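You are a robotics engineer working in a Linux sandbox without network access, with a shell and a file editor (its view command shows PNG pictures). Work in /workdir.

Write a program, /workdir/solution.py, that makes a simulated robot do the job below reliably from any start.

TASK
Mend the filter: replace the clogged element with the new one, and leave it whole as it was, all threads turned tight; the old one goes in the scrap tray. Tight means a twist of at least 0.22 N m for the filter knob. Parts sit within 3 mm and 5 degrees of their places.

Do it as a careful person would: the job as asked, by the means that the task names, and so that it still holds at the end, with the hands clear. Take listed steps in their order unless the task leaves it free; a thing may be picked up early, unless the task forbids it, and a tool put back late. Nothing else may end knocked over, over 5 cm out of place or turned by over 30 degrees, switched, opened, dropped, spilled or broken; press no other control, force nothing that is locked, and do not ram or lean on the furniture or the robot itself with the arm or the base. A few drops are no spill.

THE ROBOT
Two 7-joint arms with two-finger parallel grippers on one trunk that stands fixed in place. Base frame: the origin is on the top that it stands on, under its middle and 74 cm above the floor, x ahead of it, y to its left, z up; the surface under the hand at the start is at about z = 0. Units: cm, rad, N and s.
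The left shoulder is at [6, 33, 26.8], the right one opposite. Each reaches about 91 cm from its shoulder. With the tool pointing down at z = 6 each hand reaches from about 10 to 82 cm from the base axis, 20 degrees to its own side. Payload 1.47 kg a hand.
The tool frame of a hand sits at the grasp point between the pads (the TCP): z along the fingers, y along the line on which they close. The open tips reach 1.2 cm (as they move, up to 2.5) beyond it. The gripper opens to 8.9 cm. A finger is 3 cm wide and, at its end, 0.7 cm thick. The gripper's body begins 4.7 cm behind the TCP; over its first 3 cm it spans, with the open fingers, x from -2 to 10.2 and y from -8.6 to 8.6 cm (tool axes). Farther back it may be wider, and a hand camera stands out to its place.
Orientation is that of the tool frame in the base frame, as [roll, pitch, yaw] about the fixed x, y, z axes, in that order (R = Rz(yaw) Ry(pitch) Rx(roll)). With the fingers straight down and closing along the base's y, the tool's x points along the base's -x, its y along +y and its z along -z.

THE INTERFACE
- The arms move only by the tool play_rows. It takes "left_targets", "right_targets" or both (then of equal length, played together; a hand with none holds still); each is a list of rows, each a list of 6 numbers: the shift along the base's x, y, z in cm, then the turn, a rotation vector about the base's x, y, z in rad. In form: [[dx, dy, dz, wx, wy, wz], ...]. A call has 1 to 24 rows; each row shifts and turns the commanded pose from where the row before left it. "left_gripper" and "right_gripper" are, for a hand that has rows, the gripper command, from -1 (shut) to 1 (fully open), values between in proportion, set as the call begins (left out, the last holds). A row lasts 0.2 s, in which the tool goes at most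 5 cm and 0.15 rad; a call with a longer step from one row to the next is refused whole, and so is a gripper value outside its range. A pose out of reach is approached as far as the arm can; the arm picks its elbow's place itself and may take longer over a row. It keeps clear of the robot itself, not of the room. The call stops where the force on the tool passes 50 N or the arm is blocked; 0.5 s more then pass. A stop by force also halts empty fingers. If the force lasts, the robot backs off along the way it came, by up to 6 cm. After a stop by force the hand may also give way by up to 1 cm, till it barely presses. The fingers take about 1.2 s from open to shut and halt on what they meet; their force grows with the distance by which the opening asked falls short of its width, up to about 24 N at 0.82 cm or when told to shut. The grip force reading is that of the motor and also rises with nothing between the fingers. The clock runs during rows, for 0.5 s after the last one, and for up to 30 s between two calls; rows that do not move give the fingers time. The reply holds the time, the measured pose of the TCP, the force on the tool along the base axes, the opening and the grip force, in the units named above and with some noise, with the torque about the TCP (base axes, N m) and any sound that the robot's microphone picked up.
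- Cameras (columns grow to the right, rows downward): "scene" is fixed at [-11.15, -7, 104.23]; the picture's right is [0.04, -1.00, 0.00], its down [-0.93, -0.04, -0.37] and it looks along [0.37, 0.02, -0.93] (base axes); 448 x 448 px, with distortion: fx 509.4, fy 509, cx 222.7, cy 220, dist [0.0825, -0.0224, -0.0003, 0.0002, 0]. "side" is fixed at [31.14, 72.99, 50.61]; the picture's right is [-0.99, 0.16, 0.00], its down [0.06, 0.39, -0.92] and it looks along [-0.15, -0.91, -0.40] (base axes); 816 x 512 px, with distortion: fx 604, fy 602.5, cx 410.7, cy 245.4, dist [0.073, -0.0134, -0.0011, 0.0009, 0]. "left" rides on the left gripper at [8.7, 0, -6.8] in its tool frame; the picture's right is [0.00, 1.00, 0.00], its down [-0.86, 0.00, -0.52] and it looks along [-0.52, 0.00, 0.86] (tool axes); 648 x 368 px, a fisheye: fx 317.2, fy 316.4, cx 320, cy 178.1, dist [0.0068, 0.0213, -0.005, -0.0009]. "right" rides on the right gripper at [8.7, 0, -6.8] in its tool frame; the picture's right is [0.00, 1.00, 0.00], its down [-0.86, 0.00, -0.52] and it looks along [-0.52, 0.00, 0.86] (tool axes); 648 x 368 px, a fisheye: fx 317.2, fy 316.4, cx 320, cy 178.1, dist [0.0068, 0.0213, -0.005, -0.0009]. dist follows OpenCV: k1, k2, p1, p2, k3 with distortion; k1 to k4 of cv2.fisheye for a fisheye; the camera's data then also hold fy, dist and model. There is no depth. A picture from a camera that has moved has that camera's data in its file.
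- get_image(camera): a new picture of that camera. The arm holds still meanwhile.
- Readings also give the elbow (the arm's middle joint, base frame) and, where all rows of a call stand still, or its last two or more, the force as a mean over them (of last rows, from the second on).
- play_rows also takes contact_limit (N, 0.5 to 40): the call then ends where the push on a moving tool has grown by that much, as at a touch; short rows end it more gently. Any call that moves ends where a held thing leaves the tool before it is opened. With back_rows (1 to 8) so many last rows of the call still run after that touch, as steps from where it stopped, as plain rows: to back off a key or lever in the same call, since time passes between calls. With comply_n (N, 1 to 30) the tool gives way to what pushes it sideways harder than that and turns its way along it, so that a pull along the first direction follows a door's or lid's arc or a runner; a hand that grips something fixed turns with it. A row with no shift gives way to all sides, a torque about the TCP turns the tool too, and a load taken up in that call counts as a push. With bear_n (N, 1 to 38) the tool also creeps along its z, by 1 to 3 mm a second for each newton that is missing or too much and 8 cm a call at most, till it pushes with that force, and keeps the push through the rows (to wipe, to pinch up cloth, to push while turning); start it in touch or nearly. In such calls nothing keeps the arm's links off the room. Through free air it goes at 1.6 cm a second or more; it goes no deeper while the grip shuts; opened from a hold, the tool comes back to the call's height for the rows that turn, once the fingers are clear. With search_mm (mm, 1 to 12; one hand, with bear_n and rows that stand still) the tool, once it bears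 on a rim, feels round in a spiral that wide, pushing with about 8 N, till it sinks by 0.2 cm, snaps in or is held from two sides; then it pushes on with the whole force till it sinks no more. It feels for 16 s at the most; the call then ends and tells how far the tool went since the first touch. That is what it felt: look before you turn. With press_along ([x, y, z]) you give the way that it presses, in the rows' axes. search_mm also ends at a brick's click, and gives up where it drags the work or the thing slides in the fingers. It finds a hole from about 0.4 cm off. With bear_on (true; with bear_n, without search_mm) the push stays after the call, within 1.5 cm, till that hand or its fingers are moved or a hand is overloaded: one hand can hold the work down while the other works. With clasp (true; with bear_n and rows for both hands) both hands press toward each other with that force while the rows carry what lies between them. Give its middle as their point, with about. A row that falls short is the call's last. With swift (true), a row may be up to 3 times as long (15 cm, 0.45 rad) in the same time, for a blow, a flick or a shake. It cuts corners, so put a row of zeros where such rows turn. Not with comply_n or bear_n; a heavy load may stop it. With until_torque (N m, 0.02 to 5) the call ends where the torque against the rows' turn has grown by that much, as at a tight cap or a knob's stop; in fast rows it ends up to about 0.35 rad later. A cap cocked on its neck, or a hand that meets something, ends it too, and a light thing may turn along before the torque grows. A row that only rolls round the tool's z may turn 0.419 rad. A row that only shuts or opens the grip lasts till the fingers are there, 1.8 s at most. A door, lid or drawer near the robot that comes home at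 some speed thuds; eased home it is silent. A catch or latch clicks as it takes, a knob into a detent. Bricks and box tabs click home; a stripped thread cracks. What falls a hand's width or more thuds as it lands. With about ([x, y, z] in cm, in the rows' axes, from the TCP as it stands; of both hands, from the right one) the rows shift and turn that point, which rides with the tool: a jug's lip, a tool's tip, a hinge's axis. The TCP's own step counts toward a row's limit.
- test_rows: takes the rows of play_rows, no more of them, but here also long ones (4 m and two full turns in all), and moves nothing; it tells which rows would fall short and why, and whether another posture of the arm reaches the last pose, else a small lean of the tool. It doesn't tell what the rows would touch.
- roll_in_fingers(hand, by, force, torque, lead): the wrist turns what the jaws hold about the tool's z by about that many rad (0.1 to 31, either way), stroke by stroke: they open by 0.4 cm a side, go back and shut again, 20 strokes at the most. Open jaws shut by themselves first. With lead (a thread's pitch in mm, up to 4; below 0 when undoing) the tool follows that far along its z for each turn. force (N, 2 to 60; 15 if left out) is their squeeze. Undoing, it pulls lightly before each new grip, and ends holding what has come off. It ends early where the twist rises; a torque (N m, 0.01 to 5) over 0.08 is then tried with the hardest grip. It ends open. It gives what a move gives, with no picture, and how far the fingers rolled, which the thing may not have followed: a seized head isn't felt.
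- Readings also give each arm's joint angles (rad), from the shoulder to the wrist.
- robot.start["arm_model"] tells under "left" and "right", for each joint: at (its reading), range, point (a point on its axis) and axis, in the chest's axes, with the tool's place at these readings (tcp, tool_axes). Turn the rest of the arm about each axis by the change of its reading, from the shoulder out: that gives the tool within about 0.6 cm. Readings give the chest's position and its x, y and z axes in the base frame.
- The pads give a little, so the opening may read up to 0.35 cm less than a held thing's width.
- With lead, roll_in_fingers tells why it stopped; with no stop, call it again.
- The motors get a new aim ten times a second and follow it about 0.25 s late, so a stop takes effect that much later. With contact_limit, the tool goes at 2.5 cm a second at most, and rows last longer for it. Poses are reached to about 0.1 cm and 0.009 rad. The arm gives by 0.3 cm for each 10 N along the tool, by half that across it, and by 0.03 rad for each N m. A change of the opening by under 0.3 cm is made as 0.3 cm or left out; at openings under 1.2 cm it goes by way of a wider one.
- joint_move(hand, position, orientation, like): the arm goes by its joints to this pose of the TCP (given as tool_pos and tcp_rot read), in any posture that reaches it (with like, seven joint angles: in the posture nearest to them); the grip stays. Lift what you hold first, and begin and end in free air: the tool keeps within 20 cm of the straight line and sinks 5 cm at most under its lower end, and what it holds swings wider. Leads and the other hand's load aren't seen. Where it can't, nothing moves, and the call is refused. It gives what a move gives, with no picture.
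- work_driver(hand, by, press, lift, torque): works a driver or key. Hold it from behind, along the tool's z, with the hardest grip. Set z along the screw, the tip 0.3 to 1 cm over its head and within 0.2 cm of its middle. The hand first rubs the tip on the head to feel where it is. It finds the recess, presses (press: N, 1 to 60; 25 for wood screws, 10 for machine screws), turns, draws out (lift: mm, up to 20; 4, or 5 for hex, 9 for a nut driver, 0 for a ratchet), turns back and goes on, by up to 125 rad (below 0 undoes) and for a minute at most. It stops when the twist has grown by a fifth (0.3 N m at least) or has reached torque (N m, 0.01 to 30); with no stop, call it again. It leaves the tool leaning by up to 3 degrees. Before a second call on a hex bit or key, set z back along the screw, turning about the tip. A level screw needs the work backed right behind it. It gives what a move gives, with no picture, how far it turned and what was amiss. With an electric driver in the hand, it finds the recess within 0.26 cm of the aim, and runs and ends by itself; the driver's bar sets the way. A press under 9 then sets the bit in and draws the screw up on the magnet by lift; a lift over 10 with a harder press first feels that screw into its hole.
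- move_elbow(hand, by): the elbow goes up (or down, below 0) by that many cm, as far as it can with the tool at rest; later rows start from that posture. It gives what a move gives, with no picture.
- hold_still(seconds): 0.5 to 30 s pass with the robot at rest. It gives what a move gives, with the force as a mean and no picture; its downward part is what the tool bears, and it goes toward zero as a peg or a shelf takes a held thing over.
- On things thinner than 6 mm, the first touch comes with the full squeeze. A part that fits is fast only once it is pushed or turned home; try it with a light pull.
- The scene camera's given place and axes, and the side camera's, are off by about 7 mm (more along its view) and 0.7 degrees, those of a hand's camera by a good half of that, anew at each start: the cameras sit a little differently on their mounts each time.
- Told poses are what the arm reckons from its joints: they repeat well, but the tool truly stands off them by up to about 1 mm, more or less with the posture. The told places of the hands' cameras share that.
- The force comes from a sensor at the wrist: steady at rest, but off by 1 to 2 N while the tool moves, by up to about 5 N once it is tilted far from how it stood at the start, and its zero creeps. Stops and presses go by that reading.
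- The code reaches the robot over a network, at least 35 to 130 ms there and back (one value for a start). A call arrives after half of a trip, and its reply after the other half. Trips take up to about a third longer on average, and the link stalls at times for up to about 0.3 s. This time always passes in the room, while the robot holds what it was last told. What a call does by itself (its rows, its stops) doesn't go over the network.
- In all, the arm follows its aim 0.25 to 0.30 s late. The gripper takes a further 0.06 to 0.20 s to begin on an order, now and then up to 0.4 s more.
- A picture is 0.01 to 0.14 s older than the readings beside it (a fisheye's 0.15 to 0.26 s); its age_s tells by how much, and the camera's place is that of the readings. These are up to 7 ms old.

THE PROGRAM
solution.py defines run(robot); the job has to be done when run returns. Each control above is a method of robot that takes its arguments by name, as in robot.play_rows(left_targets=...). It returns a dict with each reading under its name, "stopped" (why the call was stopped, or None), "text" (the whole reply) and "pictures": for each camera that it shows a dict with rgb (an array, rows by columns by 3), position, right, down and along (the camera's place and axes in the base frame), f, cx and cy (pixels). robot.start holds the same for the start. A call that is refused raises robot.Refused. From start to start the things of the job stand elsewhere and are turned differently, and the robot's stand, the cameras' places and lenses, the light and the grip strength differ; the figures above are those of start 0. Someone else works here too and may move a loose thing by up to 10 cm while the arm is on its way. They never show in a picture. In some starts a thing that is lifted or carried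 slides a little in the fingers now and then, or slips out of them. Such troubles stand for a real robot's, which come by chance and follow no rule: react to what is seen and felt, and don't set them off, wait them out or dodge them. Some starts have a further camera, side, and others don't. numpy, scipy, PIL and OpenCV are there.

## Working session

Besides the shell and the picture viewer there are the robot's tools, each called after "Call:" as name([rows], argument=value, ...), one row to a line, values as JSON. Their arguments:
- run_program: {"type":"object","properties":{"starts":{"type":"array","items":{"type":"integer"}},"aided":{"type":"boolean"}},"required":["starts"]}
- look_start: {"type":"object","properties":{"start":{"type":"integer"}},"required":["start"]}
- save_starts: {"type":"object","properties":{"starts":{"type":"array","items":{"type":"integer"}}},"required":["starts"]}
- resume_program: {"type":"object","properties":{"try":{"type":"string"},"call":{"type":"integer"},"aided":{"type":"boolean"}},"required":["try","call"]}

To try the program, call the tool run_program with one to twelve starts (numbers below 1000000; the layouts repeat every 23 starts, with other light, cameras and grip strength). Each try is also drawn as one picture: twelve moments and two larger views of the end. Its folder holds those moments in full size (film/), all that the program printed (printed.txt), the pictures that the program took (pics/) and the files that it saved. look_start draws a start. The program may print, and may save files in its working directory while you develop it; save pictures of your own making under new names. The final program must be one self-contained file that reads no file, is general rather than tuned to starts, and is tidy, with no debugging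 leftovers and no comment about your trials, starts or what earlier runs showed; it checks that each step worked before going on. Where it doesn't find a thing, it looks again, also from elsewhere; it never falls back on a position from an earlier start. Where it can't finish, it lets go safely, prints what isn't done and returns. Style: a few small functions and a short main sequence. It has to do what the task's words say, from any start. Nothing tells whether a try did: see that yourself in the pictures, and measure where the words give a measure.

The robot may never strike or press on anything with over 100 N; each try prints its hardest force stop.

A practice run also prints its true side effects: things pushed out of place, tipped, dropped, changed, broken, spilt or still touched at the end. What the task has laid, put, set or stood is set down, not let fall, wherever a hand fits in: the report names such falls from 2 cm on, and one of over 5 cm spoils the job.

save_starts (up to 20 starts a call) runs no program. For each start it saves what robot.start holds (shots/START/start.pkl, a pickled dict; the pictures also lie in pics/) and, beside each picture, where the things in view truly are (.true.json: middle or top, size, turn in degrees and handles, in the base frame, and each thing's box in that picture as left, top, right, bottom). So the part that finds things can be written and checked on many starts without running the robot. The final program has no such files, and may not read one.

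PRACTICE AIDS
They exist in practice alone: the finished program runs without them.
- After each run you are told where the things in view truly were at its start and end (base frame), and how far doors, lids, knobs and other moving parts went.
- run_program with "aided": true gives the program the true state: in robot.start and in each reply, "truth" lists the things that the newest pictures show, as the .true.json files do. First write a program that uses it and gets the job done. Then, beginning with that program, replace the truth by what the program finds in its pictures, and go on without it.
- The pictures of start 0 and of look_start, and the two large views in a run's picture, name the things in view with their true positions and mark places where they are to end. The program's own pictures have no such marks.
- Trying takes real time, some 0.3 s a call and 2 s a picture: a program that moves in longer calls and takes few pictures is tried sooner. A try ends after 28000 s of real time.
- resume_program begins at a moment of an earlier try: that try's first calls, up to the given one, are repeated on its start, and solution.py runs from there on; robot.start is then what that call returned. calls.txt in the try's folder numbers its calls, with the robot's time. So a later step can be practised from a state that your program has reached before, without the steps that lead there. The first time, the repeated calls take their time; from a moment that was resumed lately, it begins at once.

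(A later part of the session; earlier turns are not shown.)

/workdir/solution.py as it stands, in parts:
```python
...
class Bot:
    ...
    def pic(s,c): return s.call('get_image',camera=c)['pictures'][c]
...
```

```bash
cd /workdir
cat > dev/base.py <<'E'
import math, json
from collections import namedtuple
import numpy as np
from scipy.spatial.transform import Rotation
np.set_printoptions(suppress=True,precision=2)
Part = namedtuple("Part", "name radius height width grasp seat")
KNOB = Part("filter knob", 2.2, 3.0, 1.3, 3.8, 12.5)
HOOD = Part("filter hood", 4.2, 9.05, 3.6, 10.25, 3.4)
PLATE = Part("hold-down plate", 2.7, 1.6, 2.2, 2.9, 8.9)
OLD = Part("clogged element", 2.8, 5.5, 5.5, 5.4, 3.4)
NEW = OLD._replace(name="new element")
STILL=[0.0]*6
class Trouble(Exception): pass
def wrap(a, mid=0.0, period=2*math.pi): return mid+(a-mid+period/2)%period-period/2
def upright(yaw, lean=0.0): return Rotation.from_euler("xyz",[math.pi,lean,math.pi+yaw])
class Hand:
    def __init__(s,robot,side,state):
        s.robot,s.side,s.state=robot,side,state; s.sign=1 if side=='left' else -1
        s.shoulder=np.array(robot.start['arm_model'][side]['point'][0][:2])
    def read(s,k): return np.array(s.state[f'{s.side}_{k}'])
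    @property
    def pos(s): return s.read('tool_pos')
    def mid(s,p):
        d=p[:2]-s.shoulder; return math.atan2(d[1],d[0])+s.sign*math.pi
    @property
    def yaw(s): return wrap(s.read('tcp_rot')[2]-math.pi, s.mid(s.pos)+s.sign*s.read('joint angles')[6])
    def play(s,rows,opening=None,**k):
        if opening is not None: k[f'{s.side}_gripper']=float(np.clip(opening/4.45-1,-1,1))
        r=s.robot.play_rows(**{f'{s.side}_targets':np.array(rows,float).tolist()},**k); s.state.update(r)
        extra=[l for l in r['text'].split('\n') if not l.startswith(('t:','left_','right_','chest','taken')) and 'joints allow' not in l and 'as was asked' not in l]
        if extra: print('   >>',r['t'],extra)
        return r['stopped']
    def move(s,p,yaw=None,**k):
        p=np.array(p,float); yaw=s.yaw if yaw is None else wrap(yaw,s.mid(p))
        d=p-s.pos; turn=yaw-s.yaw
        tilt=(upright(s.yaw)*Rotation.from_euler('xyz',s.read('tcp_rot')).inv()).as_rotvec()
        n=max(1,math.ceil(np.linalg.norm(d)/3),math.ceil(abs(turn)/0.14))
        rows=[[*d/n,0,0,turn/n] for _ in range(n)]; rows[0][3:5]=tilt[:2]
        for i in range(0,n,24):
            st=s.play(rows[i:i+24],**k)
            if st: return st
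    def goto(s,p,yaw,height,**k):
        h=max(height,p[2])
        if s.pos[2]<h-0.3: s.move([*s.pos[:2],h])
        s.move([p[0],p[1],h],yaw,**k)
        if h>p[2]: s.move(p,yaw)
    def roll(s,by,dz=0,**k):
        n=math.ceil(abs(by)/0.3); return s.play([[0,0,dz/n,0,0,by/n]]*n,**k)
    def grip(s,o): s.play([STILL],o)
    def touch(s,z,limit=2.5):
        d=z-s.pos[2]; n=min(24,math.ceil(abs(d)/0.15)); return s.play([[0,0,d/n,0,0,0]]*n,contact_limit=limit)
    def look(s,tag):
        r=s.robot.get_image(camera=s.side); s.state.update(r); pic=r['pictures'][s.side]
        for t in r['truth']: TRUTH[t['name']]=t
        LOG.append(dict(tag=tag,side=s.side,pic={k:v for k,v in pic.items()},truth=r['truth'],pos=s.pos,rot=s.read('tcp_rot'),opening=float(s.read('opening'))))
        return pic
    def holds(s,part): return abs(s.read('opening')-part.width)<0.4
    def stow(s): s.goto([30,42*s.sign,34],s.sign*math.pi/2,26)
TRUTH={}; LOG=[]
def where(part): return np.array(TRUTH[part.name]['centre'])
def inhand(h,part,tag):
    h.look(f'held {part.name} {tag}'); t=TRUTH[part.name]
    d=Rotation.from_euler('z',-h.yaw).apply(where(part)-h.pos)+[0,0,part.grasp-part.height/2]
    print(h.state['t'],tag,part.name,'in hand',d,'tilt',t['tilt'],'op',h.read('opening'),'gf',h.read('gripper_force'))
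    if not h.holds(part): 
        h.grip(8.9); h.move([*h.pos[:2],28]); h.look('lost'); h.robot.get_image(camera='scene'); print('LOST',TRUTH[part.name]); raise Trouble('lost')
def stuck(h):
    z=h.pos[2]; h.play([[0,0,0.15,0,0,0]]*2+[STILL]); up=h.pos[2]-z; h.play([[0,0,-0.3,0,0,0]]); return up<0.15
def regrip(h,axis,z,yaw):
    h.grip(5.9); h.roll(yaw-h.yaw); h.move([*axis,z],yaw); h.grip(0)
def unscrew(h,axis):
    mid=h.mid(axis); z=KNOB.seat+KNOB.grasp
    h.goto([*axis,z],wrap(math.pi/2,mid,math.pi),22,opening=5.9); h.grip(0); h.look('gripped knob')
    for k in range(5):
        h.play([[0,0,0,0,0,0.03],STILL,STILL]); print('loosen',h.read('torque')[2],end=' ')
    for k in range(20):
        by=mid+math.pi/2-h.yaw; dz=by/2/math.pi*0.125; h.roll(by,dz); z+=dz
        if not stuck(h): print('off after',k,z); return
        regrip(h,axis,z,mid-math.pi/2)
    raise Trouble('knob stays')
def park(h,part,spot,floor=0,yaw=None):
    inhand(h,part,'gripped')
    top=14.6+part.grasp; h.move([*h.pos[:2],top]); inhand(h,part,'lifted')
    h.move([*spot,top],yaw); h.move([*spot,floor+part.grasp+1.2]); inhand(h,part,'carried')
    h.touch(floor+part.grasp-0.6); print('   set at',h.pos[2]-part.grasp-floor); h.grip(part.width+3.4)
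    h.move([*spot,floor+part.height+6]); h.look(f'near {part.name}')
def fetch(h,part,axis):
    old=where(part)
    def yaw_for(p):
        if part is KNOB: return wrap(math.radians(TRUTH[part.name]['yaw']),0.7,math.pi)
        return math.pi/2 if p[0]<20 else (1.0 if np.linalg.norm(p[:2]-axis)<16 and p[0]<axis[0] else 0.0)
    h.goto([*old[:2],26],yaw_for(old),26,opening=8.9); h.look(f'far {part.name}')
    for k in range(4):
        p=where(part)
        if np.linalg.norm(p-old)>0.3: print('MOVED',part.name,old,p,TRUTH[part.name]['yaw'],'stage',k)
        old=p
        h.goto([*p[:2],part.height+6],yaw_for(p),h.pos[2]); h.look(f'near {part.name}')
        if np.linalg.norm(where(part)-old)<0.3: break
    h.move([*p[:2],part.grasp],opening=part.width+3.4,contact_limit=8); h.look(f'pre {part.name}')
    if np.linalg.norm(where(part)-old)>0.3:
        print('MOVED late',part.name,old,where(part)); return fetch(h,part,axis)
    h.grip(0); inhand(h,part,'gripped')
def fit(h,part,axis,first):
    top=14.6+part.grasp; h.move([*h.pos[:2],top]); inhand(h,part,'lifted'); h.move([*axis,top]); 
    h.move([*axis,first+0.7],contact_limit=3); inhand(h,part,'carried')
    h.touch(part.seat+part.grasp-0.3); e=h.pos[2]-part.seat-part.grasp; print('   touch',e)
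    if e>0.25: h.play([STILL]*2,bear_n=5,search_mm=6); print('   searched',h.pos[2]-part.seat-part.grasp)
    h.grip(part.width+3.4); h.move([*axis,part.seat+part.height+6]); h.look(f'seated {part.name}'); t=TRUTH[part.name]; print('   seated',where(part)-[*axis,part.seat+part.height/2],t['tilt'])
def screw(h,axis):
    mid=h.mid(axis); y0=wrap(math.pi/2+math.radians(155),mid+0.97,math.pi)
    h.move([*h.pos[:2],18.4]); inhand(h,KNOB,'lifted'); h.move([*axis,18.4],y0); inhand(h,KNOB,'carried'); h.touch(16.4,2); z=h.pos[2]; print('   knob touch',z)
    for k in range(16):
        by=mid-2.0-h.yaw; dz=by/2/math.pi*0.125; st=h.roll(by,dz,until_torque=0.12); z+=dz
        if st: break
        if k==0 and not stuck(h): raise Trouble('no thread')
        regrip(h,axis,z,mid-2.0+math.pi)
    for k in range(20):
        h.play([[0,0,0,0,0,-0.04],STILL,STILL]); T=[h.read('torque')[2]]
        for _ in range(2): h.play([STILL]); T.append(h.read('torque')[2])
        print('   tight',round(math.degrees(h.yaw),1),np.array(T))
        if np.mean(T)>0.34: break
    h.grip(5.9); h.move([*axis,22]); h.look('seated knob'); print(TRUTH[KNOB.name])
def job(robot):
    st=dict(robot.start); L,R=Hand(robot,'left',st),Hand(robot,'right',st)
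    for h in (L,R): h.stow()
    R.goto([32,-20,34],-math.pi,34); R.look('survey'); R.stow()
    L.goto([32,14,34],math.pi,34); L.look('survey')
    axis=where(KNOB)[:2]
    def calib(h):
        for yaw,z in ((h.mid(axis)+math.pi/2,26),(h.mid(axis)+math.pi/2,19),(h.mid(axis)-math.pi/2,19),(h.mid(axis)-math.pi/2,26)):
            h.goto([*axis,z],yaw,z); h.look('calib')
    calib(L)
    new=where(NEW)[:2]; taken=[new]; spots={}
    for part in (HOOD,KNOB,PLATE):
        c=[np.array([x,y]) for x in np.arange(16,axis[0]+9,1.) for y in np.arange(axis[1]+17,62,1.)]
        c=[p for p in c if np.linalg.norm(p-L.shoulder)>21 and all(np.linalg.norm(p-q)>14.5 for q in taken)]
        spots[part]=min(c,key=lambda p:np.linalg.norm(p-axis)); taken.append(spots[part])
    print('spots',[v for v in spots.values()],'new',new)
    unscrew(L,axis); park(L,KNOB,spots[KNOB],yaw=math.pi/2)
    for part in (HOOD,PLATE):
        L.goto([*axis,part.seat+part.height+6],math.pi/2,22); L.look(f'seated {part.name}')
        L.move([*axis,part.seat+part.grasp],opening=part.width+3.4); L.grip(0); park(L,part,spots[part])
    L.stow(); calib(R)
    R.goto([*axis,15.5],-math.pi/2,22,opening=8.9); R.look(f'seated {OLD.name}'); R.move([*axis,OLD.seat+OLD.grasp]); R.grip(0)
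    tray=np.array(TRUTH['scrap tray']['centre'][:2]); park(R,OLD,tray,0.4); print('tray',tray,TRUTH['scrap tray']['centre']); R.stow()
    for part,first in ((NEW,9.6),(PLATE,16.1),(HOOD,16.35)):
        fetch(L,part,axis); fit(L,part,axis,first)
    fetch(L,KNOB,axis); screw(L,axis); L.stow()
def run(robot):
    import pickle
    try: job(robot)
    except Trouble as e: print('TROUBLE',e)
    finally: pickle.dump([{**l,'pic':{k:v for k,v in l['pic'].items() if k!='rgb'}} for l in LOG],open('log.pkl','wb'))
E
cp dev/base.py solution.py
```

```text
(no output)
```

Call:
run_program(starts=[1], aided=true)

```text
start 1: the program ran to its end; ended at 530 s after 340 calls; force stops 0; side effects: none; picture: runs/013_start1/film.png
truly, at the start (base frame, cm): new element middle [31.2, 32.9, 2.8], turned -50.0 degrees; hold-down plate middle [32.3, 5.0, 9.7], turned -90.0 degrees; filter hood middle [32.3, 5.0, 7.9], turned -90.0 degrees; filter knob middle [32.3, 5.0, 14.0], turned -90.0 degrees; clogged element middle [32.3, 5.0, 6.2], turned -90.0 degrees; tray top [35.8, -28.0, 0.4], turned -90.0 degrees; leaflet middle [55.3, 3.7, 13.3], turned -94.0 degrees; scrap tray middle [35.8, -28.0, 1.8], turned -90.0 degrees
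truly, at the end (base frame, cm): new element middle [32.3, 5.1, 6.2], turned -49.0 degrees; hold-down plate middle [37.2, 16.4, 0.8], turned -58.0 degrees; filter hood middle [32.2, 5.1, 7.9], turned -92.0 degrees; filter knob middle [32.3, 5.0, 13.9], turned -97.0 degrees; clogged element middle [35.8, -28.0, 3.2], turned -90.0 degrees; tray top [35.8, -28.0, 0.4], turned -90.0 degrees; scrap tray middle [35.8, -28.0, 1.8], turned -90.0 degrees; tool box lid middle [65.2, 52.0, 16.7], turned to -0.0 degrees (shut 0.0, open 105.0)
truly, parts that move: tool box lid turns from 0 (shut) to 105 (open) degrees: -0 at the start, -0 to -0 on the way, -0 at the end
.4
   touch 0.02999999999999936
   seated [0.   0.   0.05] 0
293.9 gripped hold-down plate in hand [-0.02 -0.01 -0.01] tilt 0 op 2.19 gf 28.4
295.5 lifted hold-down plate in hand [0.01 0.01 0.  ] tilt 0 op 2.19 gf 28.1
   >> 298.9 ["left hand out of reach, approached as far as the arm can: row 14 (row 14: the arm would meet the robot's body; short by 1.2 cm and 0.0 rad)"]
   >> 299.7 ["left hand out of reach, approached as far as the arm can: row 1 (row 1: the arm would meet the robot's body; short by 1.4 cm and 0.0 rad)"]
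299.7 carried hold-down plate in hand [-0.    0.05 -0.04] tilt 0 op 2.19 gf 27.4
   touch 5.609999999999999
   >> 323.7 ["left hand out of reach, approached as far as the arm can: row 1, 2 (row 1: the arm would meet the robot's body; short by 0.0 cm and 0.0 rad)", 'the left tool went since the first touch: [0.21, -0.51, -0.01]']
   searched 4.27
   >> 326.3 ["left hand out of reach, approached as far as the arm can: row 1 (row 1: the arm would meet the robot's body; short by 0.8 cm and 0.0 rad)"]
   seated [ 4.9 11.4 -8.9] 0
344.2 gripped filter hood in hand [ 0.06  0.04 -0.11] tilt 0 op 3.59 gf 27.4
345.8 lifted filter hood in hand [ 0.05 -0.03 -0.01] tilt 0 op 3.59 gf 28.3
351.5 carried filter hood in hand [ 0.12  0.01 -0.09] tilt 0 op 3.59 gf 28.2
   touch 2.610000000000001
   >> 360.9 ['the left tool went since the first touch: [-0.19, 0.16, 0.0]', 'stopped in row 2 (left hand): it sank and bears again, or is held from two sides; the commanded pose is now the measured one']
   searched 0.0600000000000005
   seated [-0.1   0.1  -0.03] 0
374.6 gripped filter knob in hand [-0.01 -0.01 -0.09] tilt 0 op 1.32 gf 28.4
376.4 lifted filter knob in hand [-0.03  0.01 -0.12] tilt 0 op 1.32 gf 27.3
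381.0 carried filter knob in hand [-0.    0.01 -0.1 ] tilt 0 op 1.27 gf 27.5
   knob touch 16.99
   >> 487.0 ['stopped in row 6 (left hand): the torque grew by the amount asked; the commanded pose is now the measured one']
   tight 110.1 [0.07 0.05 0.04]
   tight 107.9 [0.09 0.06 0.05]
   tight 105.7 [0.09 0.07 0.06]
   tight 103.2 [0.12 0.08 0.07]
   tight 101.1 [0.12 0.11 0.08]
   tight 98.8 [0.26 0.12 0.1 ]
   tight 96.4 [0.19 0.13 0.07]
   tight 94.4 [0.07 0.1  0.1 ]
   tight 92.0 [0.35 0.07 0.3 ]
   tight 89.8 [0.3  0.27 0.22]
   tight 87.6 [0.35 0.13 0.32]
   tight 85.3 [0.44 0.4  0.14]
   tight 83.2 [0.39 0.46 0.42]
{'name': 'filter knob', 'centre': [32.3, 5.0, 13.9], 'size': [4.4, 2.0, 3.0], 'yaw': -97.0, 'tilt': 0, 'foot_top_z': [12.4, 15.4]}
```

```bash
cd /workdir; head -34 runs/013_start1/printed.txt | cut -c1-200; ls runs/013_start1
```

```text
spots [array([41., 22.]), array([41., 44.]), array([24., 46.])] new [31.2 32.9]
loosen -0.03 loosen -0.05 loosen -0.05 loosen -0.04 loosen -0.03 off after 10 16.96783620787343
158.6 gripped filter knob in hand [-0.04 -0.01 -0.13] tilt 0 op 1.32 gf 27.9
159.4 lifted filter knob in hand [ 0.02 -0.06 -0.1 ] tilt 0 op 1.27 gf 27.8
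165.2 carried filter knob in hand [-0.03  0.05 -0.13] tilt 0 op 1.27 gf 28.2
   set at 0.11000000000000032
178.8 gripped filter hood in hand [ 0.06 -0.04 -0.07] tilt 0 op 3.59 gf 27.3
180.4 lifted filter hood in hand [ 0.01  0.02 -0.08] tilt 0 op 3.59 gf 27.4
184.8 carried filter hood in hand [ 0.09  0.04 -0.12] tilt 0 op 3.59 gf 28.1
   set at 0.0600000000000005
197.4 gripped hold-down plate in hand [-0.06  0.01  0.06] tilt 0 op 2.19 gf 27.5
198.6 lifted hold-down plate in hand [-0.01 -0.05  0.1 ] tilt 0 op 2.19 gf 27.7
203.6 carried hold-down plate in hand [-0.12  0.02  0.06] tilt 0 op 2.19 gf 28.2
   set at -0.04999999999999982
233.7 gripped clogged element in hand [-0.05  0.03  0.05] tilt 0 op 5.59 gf 27.4
235.2 lifted clogged element in hand [-0.02  0.05  0.01] tilt 0 op 5.59 gf 26.4
239.9 carried clogged element in hand [-0.03 -0.06  0.  ] tilt 0 op 5.59 gf 27.0
   set at -5.551115123125783e-16
tray [ 35.8 -28. ] [35.8, -28.0, 1.8]
260.4 gripped new element in hand [-0.04 -0.04  0.03] tilt 0 op 5.51 gf 27.3
262.0 lifted new element in hand [-0.08  0.01 -0.08] tilt 0 op 5.51 gf 27.0
269.3 carried new element in hand [-0.03  0.03 -0.01] tilt 0 op 5.51 gf 27.4
   touch 0.02999999999999936
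   seated [0.   0.   0.05] 0
293.9 gripped hold-down plate in hand [-0.02 -0.01 -0.01] tilt 0 op 2.19 gf 28.4
295.5 lifted hold-down plate in hand [0.01 0.01 0.  ] tilt 0 op 2.19 gf 28.1
   >> 298.9 ["left hand out of reach, approached as far as the arm can: row 14 (row 14: the arm would meet the robot's body; short by 1.2 cm and 0.0 rad)"]
   >> 299.7 ["left hand out of reach, approached as far as the arm can: row 1 (row 1: the arm would meet the robot's body; short by 1.4 cm and 0.0 rad)"]
299.7 carried hold-down plate in hand [-0.    0.05 -0.04] tilt 0 op 2.19 gf 27.4
   touch 5.609999999999999
   >> 323.7 ["left hand out of reach, approached as far as the arm can: row 1, 2 (row 1: the arm would meet the robot's body; short by 0.0 cm and 0.0 rad)", 'the left tool went since the first touch: 
   searched 4.27
   >> 326.3 ["left hand out of reach, approached as far as the arm can: row 1 (row 1: the arm would meet the robot's body; short by 0.8 cm and 0.0 rad)"]
   seated [ 4.9 11.4 -8.9] 0
calls.txt
film
film.png
log.pkl
pics
printed.txt
solution.py
```

View /workdir/runs/013_start1/film.png

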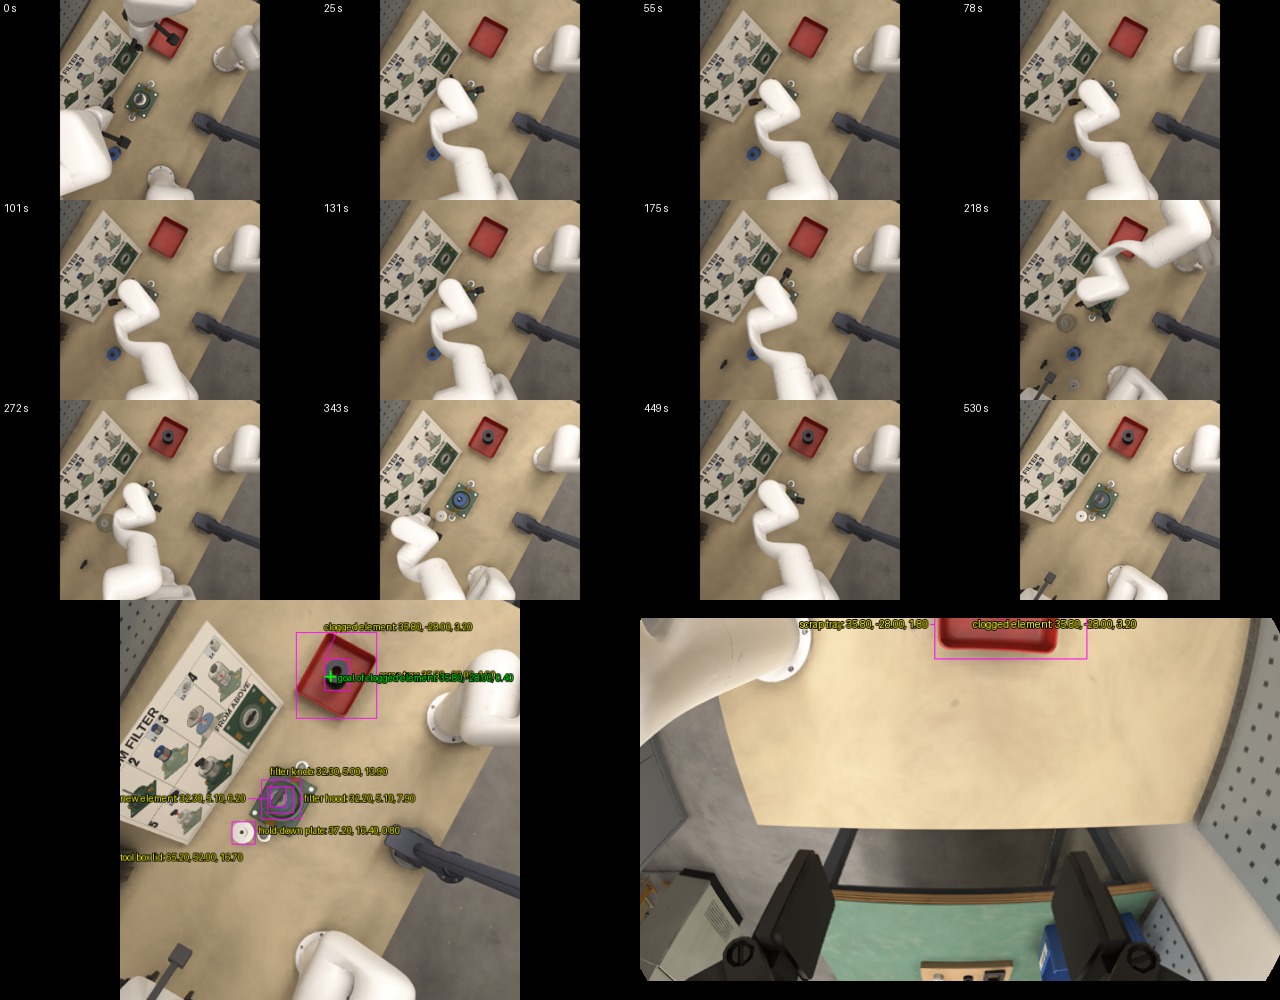

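```bash
cd /workdir && ls && cat dev/base.py
```

```text
dev
pics
runs
shots
solution.py
start0
summ.py
v
import math, json
from collections import namedtuple
import numpy as np
from scipy.spatial.transform import Rotation
np.set_printoptions(suppress=True,precision=2)
Part = namedtuple("Part", "name radius height width grasp seat")
KNOB = Part("filter knob", 2.2, 3.0, 1.3, 3.8, 12.5)
HOOD = Part("filter hood", 4.2, 9.05, 3.6, 10.25, 3.4)
PLATE = Part("hold-down plate", 2.7, 1.6, 2.2, 2.9, 8.9)
OLD = Part("clogged element", 2.8, 5.5, 5.5, 5.4, 3.4)
NEW = OLD._replace(name="new element")
STILL=[0.0]*6
class Trouble(Exception): pass
def wrap(a, mid=0.0, period=2*math.pi): return mid+(a-mid+period/2)%period-period/2
def upright(yaw, lean=0.0): return Rotation.from_euler("xyz",[math.pi,lean,math.pi+yaw])
class Hand:
    def __init__(s,robot,side,state):
        s.robot,s.side,s.state=robot,side,state; s.sign=1 if side=='left' else -1
        s.shoulder=np.array(robot.start['arm_model'][side]['point'][0][:2])
    def read(s,k): return np.array(s.state[f'{s.side}_{k}'])
    @property
    def pos(s): return s.read('tool_pos')
    def mid(s,p):
        d=p[:2]-s.shoulder; return math.atan2(d[1],d[0])+s.sign*math.pi
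    @property
    def yaw(s): return wrap(s.read('tcp_rot')[2]-math.pi, s.mid(s.pos)+s.sign*s.read('joint angles')[6])
    def play(s,rows,opening=None,**k):
        if opening is not None: k[f'{s.side}_gripper']=float(np.clip(opening/4.45-1,-1,1))
        r=s.robot.play_rows(**{f'{s.side}_targets':np.array(rows,float).tolist()},**k); s.state.update(r)
        extra=[l for l in r['text'].split('\n') if not l.startswith(('t:','left_','right_','chest','taken')) and 'joints allow' not in l and 'as was asked' not in l]
        if extra: print('   >>',r['t'],extra)
        return r['stopped']
    def move(s,p,yaw=None,**k):
        p=np.array(p,float); yaw=s.yaw if yaw is None else wrap(yaw,s.mid(p))
        d=p-s.pos; turn=yaw-s.yaw
        tilt=(upright(s.yaw)*Rotation.from_euler('xyz',s.read('tcp_rot')).inv()).as_rotvec()
        n=max(1,math.ceil(np.linalg.norm(d)/3),math.ceil(abs(turn)/0.14))
        rows=[[*d/n,0,0,turn/n] for _ in range(n)]; rows[0][3:5]=tilt[:2]
        for i in range(0,n,24):
            st=s.play(rows[i:i+24],**k)
            if st: return st
    def goto(s,p,yaw,height,**k):
        h=max(height,p[2])
        if s.pos[2]<h-0.3: s.move([*s.pos[:2],h])
        s.move([p[0],p[1],h],yaw,**k)
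        if h>p[2]: s.move(p,yaw)
    def roll(s,by,dz=0,**k):
        n=math.ceil(abs(by)/0.3); return s.play([[0,0,dz/n,0,0,by/n]]*n,**k)
    def grip(s,o): s.play([STILL],o)
    def touch(s,z,limit=2.5):
        d=z-s.pos[2]; n=min(24,math.ceil(abs(d)/0.15)); return s.play([[0,0,d/n,0,0,0]]*n,contact_limit=limit)
    def look(s,tag):
        r=s.robot.get_image(camera=s.side); s.state.update(r); pic=r['pictures'][s.side]
        for t in r['truth']: TRUTH[t['name']]=t
        LOG.append(dict(tag=tag,side=s.side,pic={k:v for k,v in pic.items()},truth=r['truth'],pos=s.pos,rot=s.read('tcp_rot'),opening=float(s.read('opening'))))
        return pic
    def holds(s,part): return abs(s.read('opening')-part.width)<0.4
    def stow(s): s.goto([30,42*s.sign,34],s.sign*math.pi/2,26)
TRUTH={}; LOG=[]
def where(part): return np.array(TRUTH[part.name]['centre'])
def inhand(h,part,tag):
    h.look(f'held {part.name} {tag}'); t=TRUTH[part.name]
    d=Rotation.from_euler('z',-h.yaw).apply(where(part)-h.pos)+[0,0,part.grasp-part.height/2]
    print(h.state['t'],tag,part.name,'in hand',d,'tilt',t['tilt'],'op',h.read('opening'),'gf',h.read('gripper_force'))
    if not h.holds(part): 
        h.grip(8.9); h.move([*h.pos[:2],28]); h.look('lost'); h.robot.get_image(camera='scene'); print('LOST',TRUTH[part.name]); raise Trouble('lost')
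def stuck(h):
    z=h.pos[2]; h.play([[0,0,0.15,0,0,0]]*2+[STILL]); up=h.pos[2]-z; h.play([[0,0,-0.3,0,0,0]]); return up<0.15
def regrip(h,axis,z,yaw):
    h.grip(5.9); h.roll(yaw-h.yaw); h.move([*axis,z],yaw); h.grip(0)
def unscrew(h,axis):
    mid=h.mid(axis); z=KNOB.seat+KNOB.grasp
    h.goto([*axis,z],wrap(math.pi/2,mid,math.pi),22,opening=5.9); h.grip(0); h.look('gripped knob')
    for k in range(5):
        h.play([[0,0,0,0,0,0.03],STILL,STILL]); print('loosen',h.read('torque')[2],end=' ')
    for k in range(20):
        by=mid+math.pi/2-h.yaw; dz=by/2/math.pi*0.125; h.roll(by,dz); z+=dz
        if not stuck(h): print('off after',k,z); return
        regrip(h,axis,z,mid-math.pi/2)
    raise Trouble('knob stays')
def park(h,part,spot,floor=0,yaw=None):
    inhand(h,part,'gripped')
    top=14.6+part.grasp; h.move([*h.pos[:2],top]); inhand(h,part,'lifted')
    h.move([*spot,top],yaw); h.move([*spot,floor+part.grasp+1.2]); inhand(h,part,'carried')
    h.touch(floor+part.grasp-0.6); print('   set at',h.pos[2]-part.grasp-floor); h.grip(part.width+3.4)
    h.move([*spot,floor+part.height+6]); h.look(f'near {part.name}')
def fetch(h,part,axis):
    old=where(part)
    def yaw_for(p):
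        if part is KNOB: return wrap(math.radians(TRUTH[part.name]['yaw']),0.7,math.pi)
        return math.pi/2 if p[0]<20 else (1.0 if np.linalg.norm(p[:2]-axis)<16 and p[0]<axis[0] else 0.0)
    h.goto([*old[:2],26],yaw_for(old),26,opening=8.9); h.look(f'far {part.name}')
    for k in range(4):
        p=where(part)
        if np.linalg.norm(p-old)>0.3: print('MOVED',part.name,old,p,TRUTH[part.name]['yaw'],'stage',k)
        old=p
        h.goto([*p[:2],part.height+6],yaw_for(p),h.pos[2]); h.look(f'near {part.name}')
        if np.linalg.norm(where(part)-old)<0.3: break
    h.move([*p[:2],part.grasp],opening=part.width+3.4,contact_limit=8); h.look(f'pre {part.name}')
    if np.linalg.norm(where(part)-old)>0.3:
        print('MOVED late',part.name,old,where(part)); return fetch(h,part,axis)
    h.grip(0); inhand(h,part,'gripped')
def fit(h,part,axis,first):
    top=14.6+part.grasp; h.move([*h.pos[:2],top]); inhand(h,part,'lifted'); h.move([*axis,top]); 
    h.move([*axis,first+0.7],contact_limit=3); inhand(h,part,'carried')
    h.touch(part.seat+part.grasp-0.3); e=h.pos[2]-part.seat-part.grasp; print('   touch',e)
    if e>0.25: h.play([STILL]*2,bear_n=5,search_mm=6); print('   searched',h.pos[2]-part.seat-part.grasp)
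    h.grip(part.width+3.4); h.move([*axis,part.seat+part.height+6]); h.look(f'seated {part.name}'); t=TRUTH[part.name]; print('   seated',where(part)-[*axis,part.seat+part.height/2],t['tilt'])
def screw(h,axis):
    mid=h.mid(axis); y0=wrap(math.pi/2+math.radians(155),mid+0.97,math.pi)
    h.move([*h.pos[:2],18.4]); inhand(h,KNOB,'lifted'); h.move([*axis,18.4],y0); inhand(h,KNOB,'carried'); h.touch(16.4,2); z=h.pos[2]; print('   knob touch',z)
    for k in range(16):
        by=mid-2.0-h.yaw; dz=by/2/math.pi*0.125; st=h.roll(by,dz,until_torque=0.12); z+=dz
        if st: break
        if k==0 and not stuck(h): raise Trouble('no thread')
        regrip(h,axis,z,mid-2.0+math.pi)
    for k in range(20):
        h.play([[0,0,0,0,0,-0.04],STILL,STILL]); T=[h.read('torque')[2]]
        for _ in range(2): h.play([STILL]); T.append(h.read('torque')[2])
        print('   tight',round(math.degrees(h.yaw),1),np.array(T))
        if np.mean(T)>0.34: break
    h.grip(5.9); h.move([*axis,22]); h.look('seated knob'); print(TRUTH[KNOB.name])
def job(robot):
    st=dict(robot.start); L,R=Hand(robot,'left',st),Hand(robot,'right',st)
    for h in (L,R): h.stow()
    R.goto([32,-20,34],-math.pi,34); R.look('survey'); R.stow()
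    L.goto([32,14,34],math.pi,34); L.look('survey')
    axis=where(KNOB)[:2]
    def calib(h):
        for yaw,z in ((h.mid(axis)+math.pi/2,26),(h.mid(axis)+math.pi/2,19),(h.mid(axis)-math.pi/2,19),(h.mid(axis)-math.pi/2,26)):
            h.goto([*axis,z],yaw,z); h.look('calib')
    calib(L)
    new=where(NEW)[:2]; taken=[new]; spots={}
    for part in (HOOD,KNOB,PLATE):
        c=[np.array([x,y]) for x in np.arange(16,axis[0]+9,1.) for y in np.arange(axis[1]+17,62,1.)]
        c=[p for p in c if np.linalg.norm(p-L.shoulder)>21 and all(np.linalg.norm(p-q)>14.5 for q in taken)]
        spots[part]=min(c,key=lambda p:np.linalg.norm(p-axis)); taken.append(spots[part])
    print('spots',[v for v in spots.values()],'new',new)
    unscrew(L,axis); park(L,KNOB,spots[KNOB],yaw=math.pi/2)
    for part in (HOOD,PLATE):
        L.goto([*axis,part.seat+part.height+6],math.pi/2,22); L.look(f'seated {part.name}')
        L.move([*axis,part.seat+part.grasp],opening=part.width+3.4); L.grip(0); park(L,part,spots[part])
    L.stow(); calib(R)
    R.goto([*axis,15.5],-math.pi/2,22,opening=8.9); R.look(f'seated {OLD.name}'); R.move([*axis,OLD.seat+OLD.grasp]); R.grip(0)
    tray=np.array(TRUTH['scrap tray']['centre'][:2]); park(R,OLD,tray,0.4); print('tray',tray,TRUTH['scrap tray']['centre']); R.stow()
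    for part,first in ((NEW,9.6),(PLATE,16.1),(HOOD,16.35)):
        fetch(L,part,axis); fit(L,part,axis,first)
    fetch(L,KNOB,axis); screw(L,axis); L.stow()
def run(robot):
    import pickle
    try: job(robot)
    except Trouble as e: print('TROUBLE',e)
    finally: pickle.dump([{**l,'pic':{k:v for k,v in l['pic'].items() if k!='rgb'}} for l in LOG],open('log.pkl','wb'))
```

```bash
cd /workdir && cat summ.py && python summ.py | head -60 && ls runs && cat dev/mont.py && nproc && free -g
```

```text
import pickle,json,glob,os
for s in range(40):
    d=pickle.load(open(f'shots/{s}/start.pkl','rb'))
    th={}
    for f in glob.glob(f'shots/{s}/pics/*.true.json'):
        for t in json.load(open(f))['things']: th[t['name']]=t
    print('==',s,list(d['pictures']),d['left_tool_pos'],d['right_tool_pos'],d['pictures']['scene']['position'],d['pictures']['scene']['rgb'].shape, d['arm_model']['left']['point'][0])
    if s<24:
      for n,t in sorted(th.items()):
        if n=='tray': continue
        print('   ',n,t.get('centre'),t.get('size'),t.get('yaw'),t.get('foot_top_z'))
== 0 ['scene', 'right', 'left', 'side'] [37.41, 11.74, 37.85] [32.73, -21.5, 36.2] [-11.15  -7.   104.23] (448, 448, 3) [6.0, 33.0, 0.0]
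    clogged element [22.3, 0.0, 6.2] [5.6, 5.6, 5.5] -90.0 [3.4, 8.9]
    filter hood [22.3, 0.0, 7.9] [8.4, 8.4, 9.0] -90.0 [3.4, 12.5]
    filter knob [22.3, 0.0, 14.0] [4.4, 2.0, 3.0] -90.0 [12.5, 15.5]
    hold-down plate [22.3, 0.0, 9.7] [5.4, 5.4, 1.6] -90.0 [8.9, 10.5]
    leaflet [50.8, -4.7, 13.3] [42.0, 19.3, 26.5] -87.0 [0.0, 26.5]
    new element [18.7, 21.7, 2.8] [5.6, 5.6, 5.5] -18.0 [0.0, 5.5]
    scrap tray [25.8, -33.0, 1.8] [17.0, 14.0, 3.5] -90.0 [0.0, 3.5]
    tool box lid [55.2, 47.0, 16.7] None None None
== 1 ['scene', 'right', 'left', 'side'] [34.92, 17.74, 42.68] [36.93, -13.07, 41.86] [ 20.07   6.82 111.79] (448, 448, 3) [6.0, 33.0, 0.0]
    clogged element [32.3, 5.0, 6.2] [5.6, 5.6, 5.5] -90.0 [3.4, 8.9]
    filter hood [32.3, 5.0, 7.9] [8.4, 8.4, 9.0] -90.0 [3.4, 12.5]
    filter knob [32.3, 5.0, 14.0] [4.4, 2.0, 3.0] -90.0 [12.5, 15.5]
    hold-down plate [32.3, 5.0, 9.7] [5.4, 5.4, 1.6] -90.0 [8.9, 10.5]
    leaflet [55.3, 3.7, 13.3] [42.0, 19.3, 26.5] -94.0 [0.0, 26.5]
    new element [31.2, 32.9, 2.8] [5.6, 5.6, 5.5] -50.0 [0.0, 5.5]
    scrap tray [35.8, -28.0, 1.8] [17.0, 14.0, 3.5] -90.0 [0.0, 3.5]
== 2 ['scene', 'right', 'left', 'side'] [31.82, -3.69, 37.29] [43.79, -49.57, 42.93] [ 17.73 -46.87 140.96] (448, 448, 3) [6.0, 33.0, 0.0]
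    clogged element [22.3, -5.0, 6.2] [5.6, 5.6, 5.5] -90.0 [3.4, 8.9]
    filter hood [22.3, -5.0, 7.9] [8.4, 8.4, 9.0] -90.0 [3.4, 12.5]
    filter knob [22.3, -5.0, 14.0] [4.4, 2.0, 3.0] -90.0 [12.5, 15.5]
    hold-down plate [22.3, -5.0, 9.7] [5.4, 5.4, 1.6] -90.0 [8.9, 10.5]
    leaflet [53.9, -7.1, 13.3] [42.0, 19.3, 26.5] -96.0 [0.0, 26.5]
    new element [35.8, -0.8, 2.8] [5.6, 5.6, 5.5] 97.0 [0.0, 5.5]
== 3 ['scene', 'right', 'left', 'side'] [35.45, 16.68, 41.57] [38.4, -7.64, 40.14] [-8.96  0.25 78.43] (448, 448, 3) [6.0, 33.0, 0.0]
    clogged element [22.3, 5.0, 6.2] [5.6, 5.6, 5.5] -90.0 [3.4, 8.9]
    filter hood [22.3, 5.0, 7.9] [8.4, 8.4, 9.0] -90.0 [3.4, 12.5]
    filter knob [22.3, 5.0, 14.0] [4.4, 2.0, 3.0] -90.0 [12.5, 15.5]
    hold-down plate [22.3, 5.0, 9.7] [5.4, 5.4, 1.6] -90.0 [8.9, 10.5]
    leaflet [50.8, 8.1, 13.3] [42.0, 19.3, 26.5] -94.0 [0.0, 26.5]
    new element [24.4, 31.2, 2.8] [5.6, 5.6, 5.5] -164.0 [0.0, 5.5]
== 4 ['scene', 'right', 'left', 'side'] [33.65, 20.09, 40.86] [49.0, -5.8, 36.06] [  4.38 -10.49 106.79] (448, 448, 3) [6.0, 33.0, 0.0]
    clogged element [27.3, 10.0, 6.2] [5.6, 5.6, 5.5] -90.0 [3.4, 8.9]
    filter hood [27.3, 10.0, 7.9] [8.4, 8.4, 9.0] -90.0 [3.4, 12.5]
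    filter knob [27.3, 10.0, 14.0] [4.4, 2.0, 3.0] -90.0 [12.5, 15.5]
    hold-down plate [27.3, 10.0, 9.7] [5.4, 5.4, 1.6] -90.0 [8.9, 10.5]
    leaflet [46.8, 11.5, 13.3] [42.0, 19.3, 26.5] -91.0 [0.0, 26.5]
    new element [10.3, 22.1, 2.8] [5.6, 5.6, 5.5] 82.0 [0.0, 5.5]
    scrap tray [30.8, -23.0, 1.8] [17.0, 14.0, 3.5] -90.0 [0.0, 3.5]
== 5 ['scene', 'right', 'left', 'side'] [36.53, 14.23, 43.66] [35.68, -15.97, 41.64] [ -3.14  -3.1  102.73] (448, 448, 3) [6.0, 33.0, 0.0]
    clogged element [27.3, 5.0, 6.2] [5.6, 5.6, 5.5] -90.0 [3.4, 8.9]
    filter hood [27.3, 5.0, 7.9] [8.4, 8.4, 9.0] -90.0 [3.4, 12.5]
    filter knob [27.3, 5.0, 14.0] [4.4, 2.0, 3.0] -90.0 [12.5, 15.5]
    hold-down plate [27.3, 5.0, 9.7] [5.4, 5.4, 1.6] -90.0 [8.9, 10.5]
    leaflet [57.1, -2.2, 13.3] [42.0, 19.3, 26.5] -87.0 [0.0, 26.5]
    new element [35.3, 24.1, 2.8] [5.6, 5.6, 5.5] 45.0 [0.0, 5.5]
    scrap tray [30.8, -28.0, 1.8] [17.0, 14.0, 3.5] -90.0 [0.0, 3.5]
== 6 ['scene', 'right', 'left', 'side'] [33.49, 31.93, 39.97] [39.09, -1.62, 41.29] [ 11.13  20.51 108.56] (448, 448, 3) [6.0, 33.0, 0.0]
    clogged element [27.3, 10.0, 6.2] [5.6, 5.6, 5.5] -90.0 [3.4, 8.9]
    filter hood [27.3, 10.0, 7.9] [8.4, 8.4, 9.0] -90.0 [3.4, 12.5]
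    filter knob [27.3, 10.0, 14.0] [4.4, 2.0, 3.0] -90.0 [12.5, 15.5]
    hold-down plate [27.3, 10.0, 9.7] [5.4, 5.4, 1.6] -90.0 [8.9, 10.5]
    leaflet [53.7, 2.3, 13.3] [42.0, 19.3, 26.5] -77.0 [0.0, 26.5]
    new element [30.2, 38.0, 2.8] [5.6, 5.6, 5.5] -160.0 [0.0, 5.5]
    tool box lid [60.2, 57.0, 16.7] None None None
== 7 ['scene', 'right', 'left', 'side'] [36.08, 15.17, 37.02] [37.03, -12.83, 36.1] [ -7.76  -7.07 109.28] (448, 448, 3) [6.0, 33.0, 0.0]
    clogged element [22.3, 0.0, 6.2] [5.6, 5.6, 5.5] -90.0 [3.4, 8.9]
    filter hood [22.3, 0.0, 7.9] [8.4, 8.4, 9.0] -90.0 [3.4, 12.5]
    filter knob [22.3, 0.0, 14.0] [4.4, 2.0, 3.0] -90.0 [12.5, 15.5]
    hold-down plate [22.3, 0.0, 9.7] [5.4, 5.4, 1.6] -90.0 [8.9, 10.5]
003_start0
004_start0
005_start0
006_start0
007_start0
008_start0
009_start0
010_start0
011_start0
012_start4
013_start1
import sys
from PIL import Image, ImageDraw
# usage: mont.py out cols scale files...  (file may be path@l,t,r,b)
out,cols,sc=sys.argv[1],int(sys.argv[2]),float(sys.argv[3])
ims=[]
for f in sys.argv[4:]:
    p,_,c=f.partition('@'); im=Image.open(p).convert('RGB')
    if c: im=im.crop(tuple(map(int,c.split(','))))
    im=im.resize((int(im.width*sc),int(im.height*sc)),Image.LANCZOS)
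    ImageDraw.Draw(im).text((2,2),'/'.join(p.split('/')[-3::2]),fill=(255,255,0)); ims.append(im)
w=max(i.width for i in ims);h=max(i.height for i in ims)
W=Image.new('RGB',(w*cols,h*((len(ims)+cols-1)//cols)))
for k,i in enumerate(ims): W.paste(i,(w*(k%cols),h*(k//cols)))
W.save(out)
2
               total        used        free      shared  buff/cache   available
Mem:               3           0           3           0           0           3
Swap:              0           0           0Traceback (most recent call last):
  File "/workdir/summ.py", line 7, in <module>
    print('==',s,list(d['pictures']),d['left_tool_pos'],d['right_tool_pos'],d['pictures']['scene']['position'],d['pictures']['scene']['rgb'].shape, d['arm_model']['left']['point'][0])
    ~~~~~^^^^^^^^^^^^^^^^^^^^^^^^^^^^^^^^^^^^^^^^^^^^^^^^^^^^^^^^^^^^^^^^^^^^^^^^^^^^^^^^^^^^^^^^^^^^^^^^^^^^^^^^^^^^^^^^^^^^^^^^^^^^^^^^^^^^^^^^^^^^^^^^^^^^^^^^^^^^^^^^^^^^^^^^^^^^^^
BrokenPipeError: [Errno 32] Broken pipe
```

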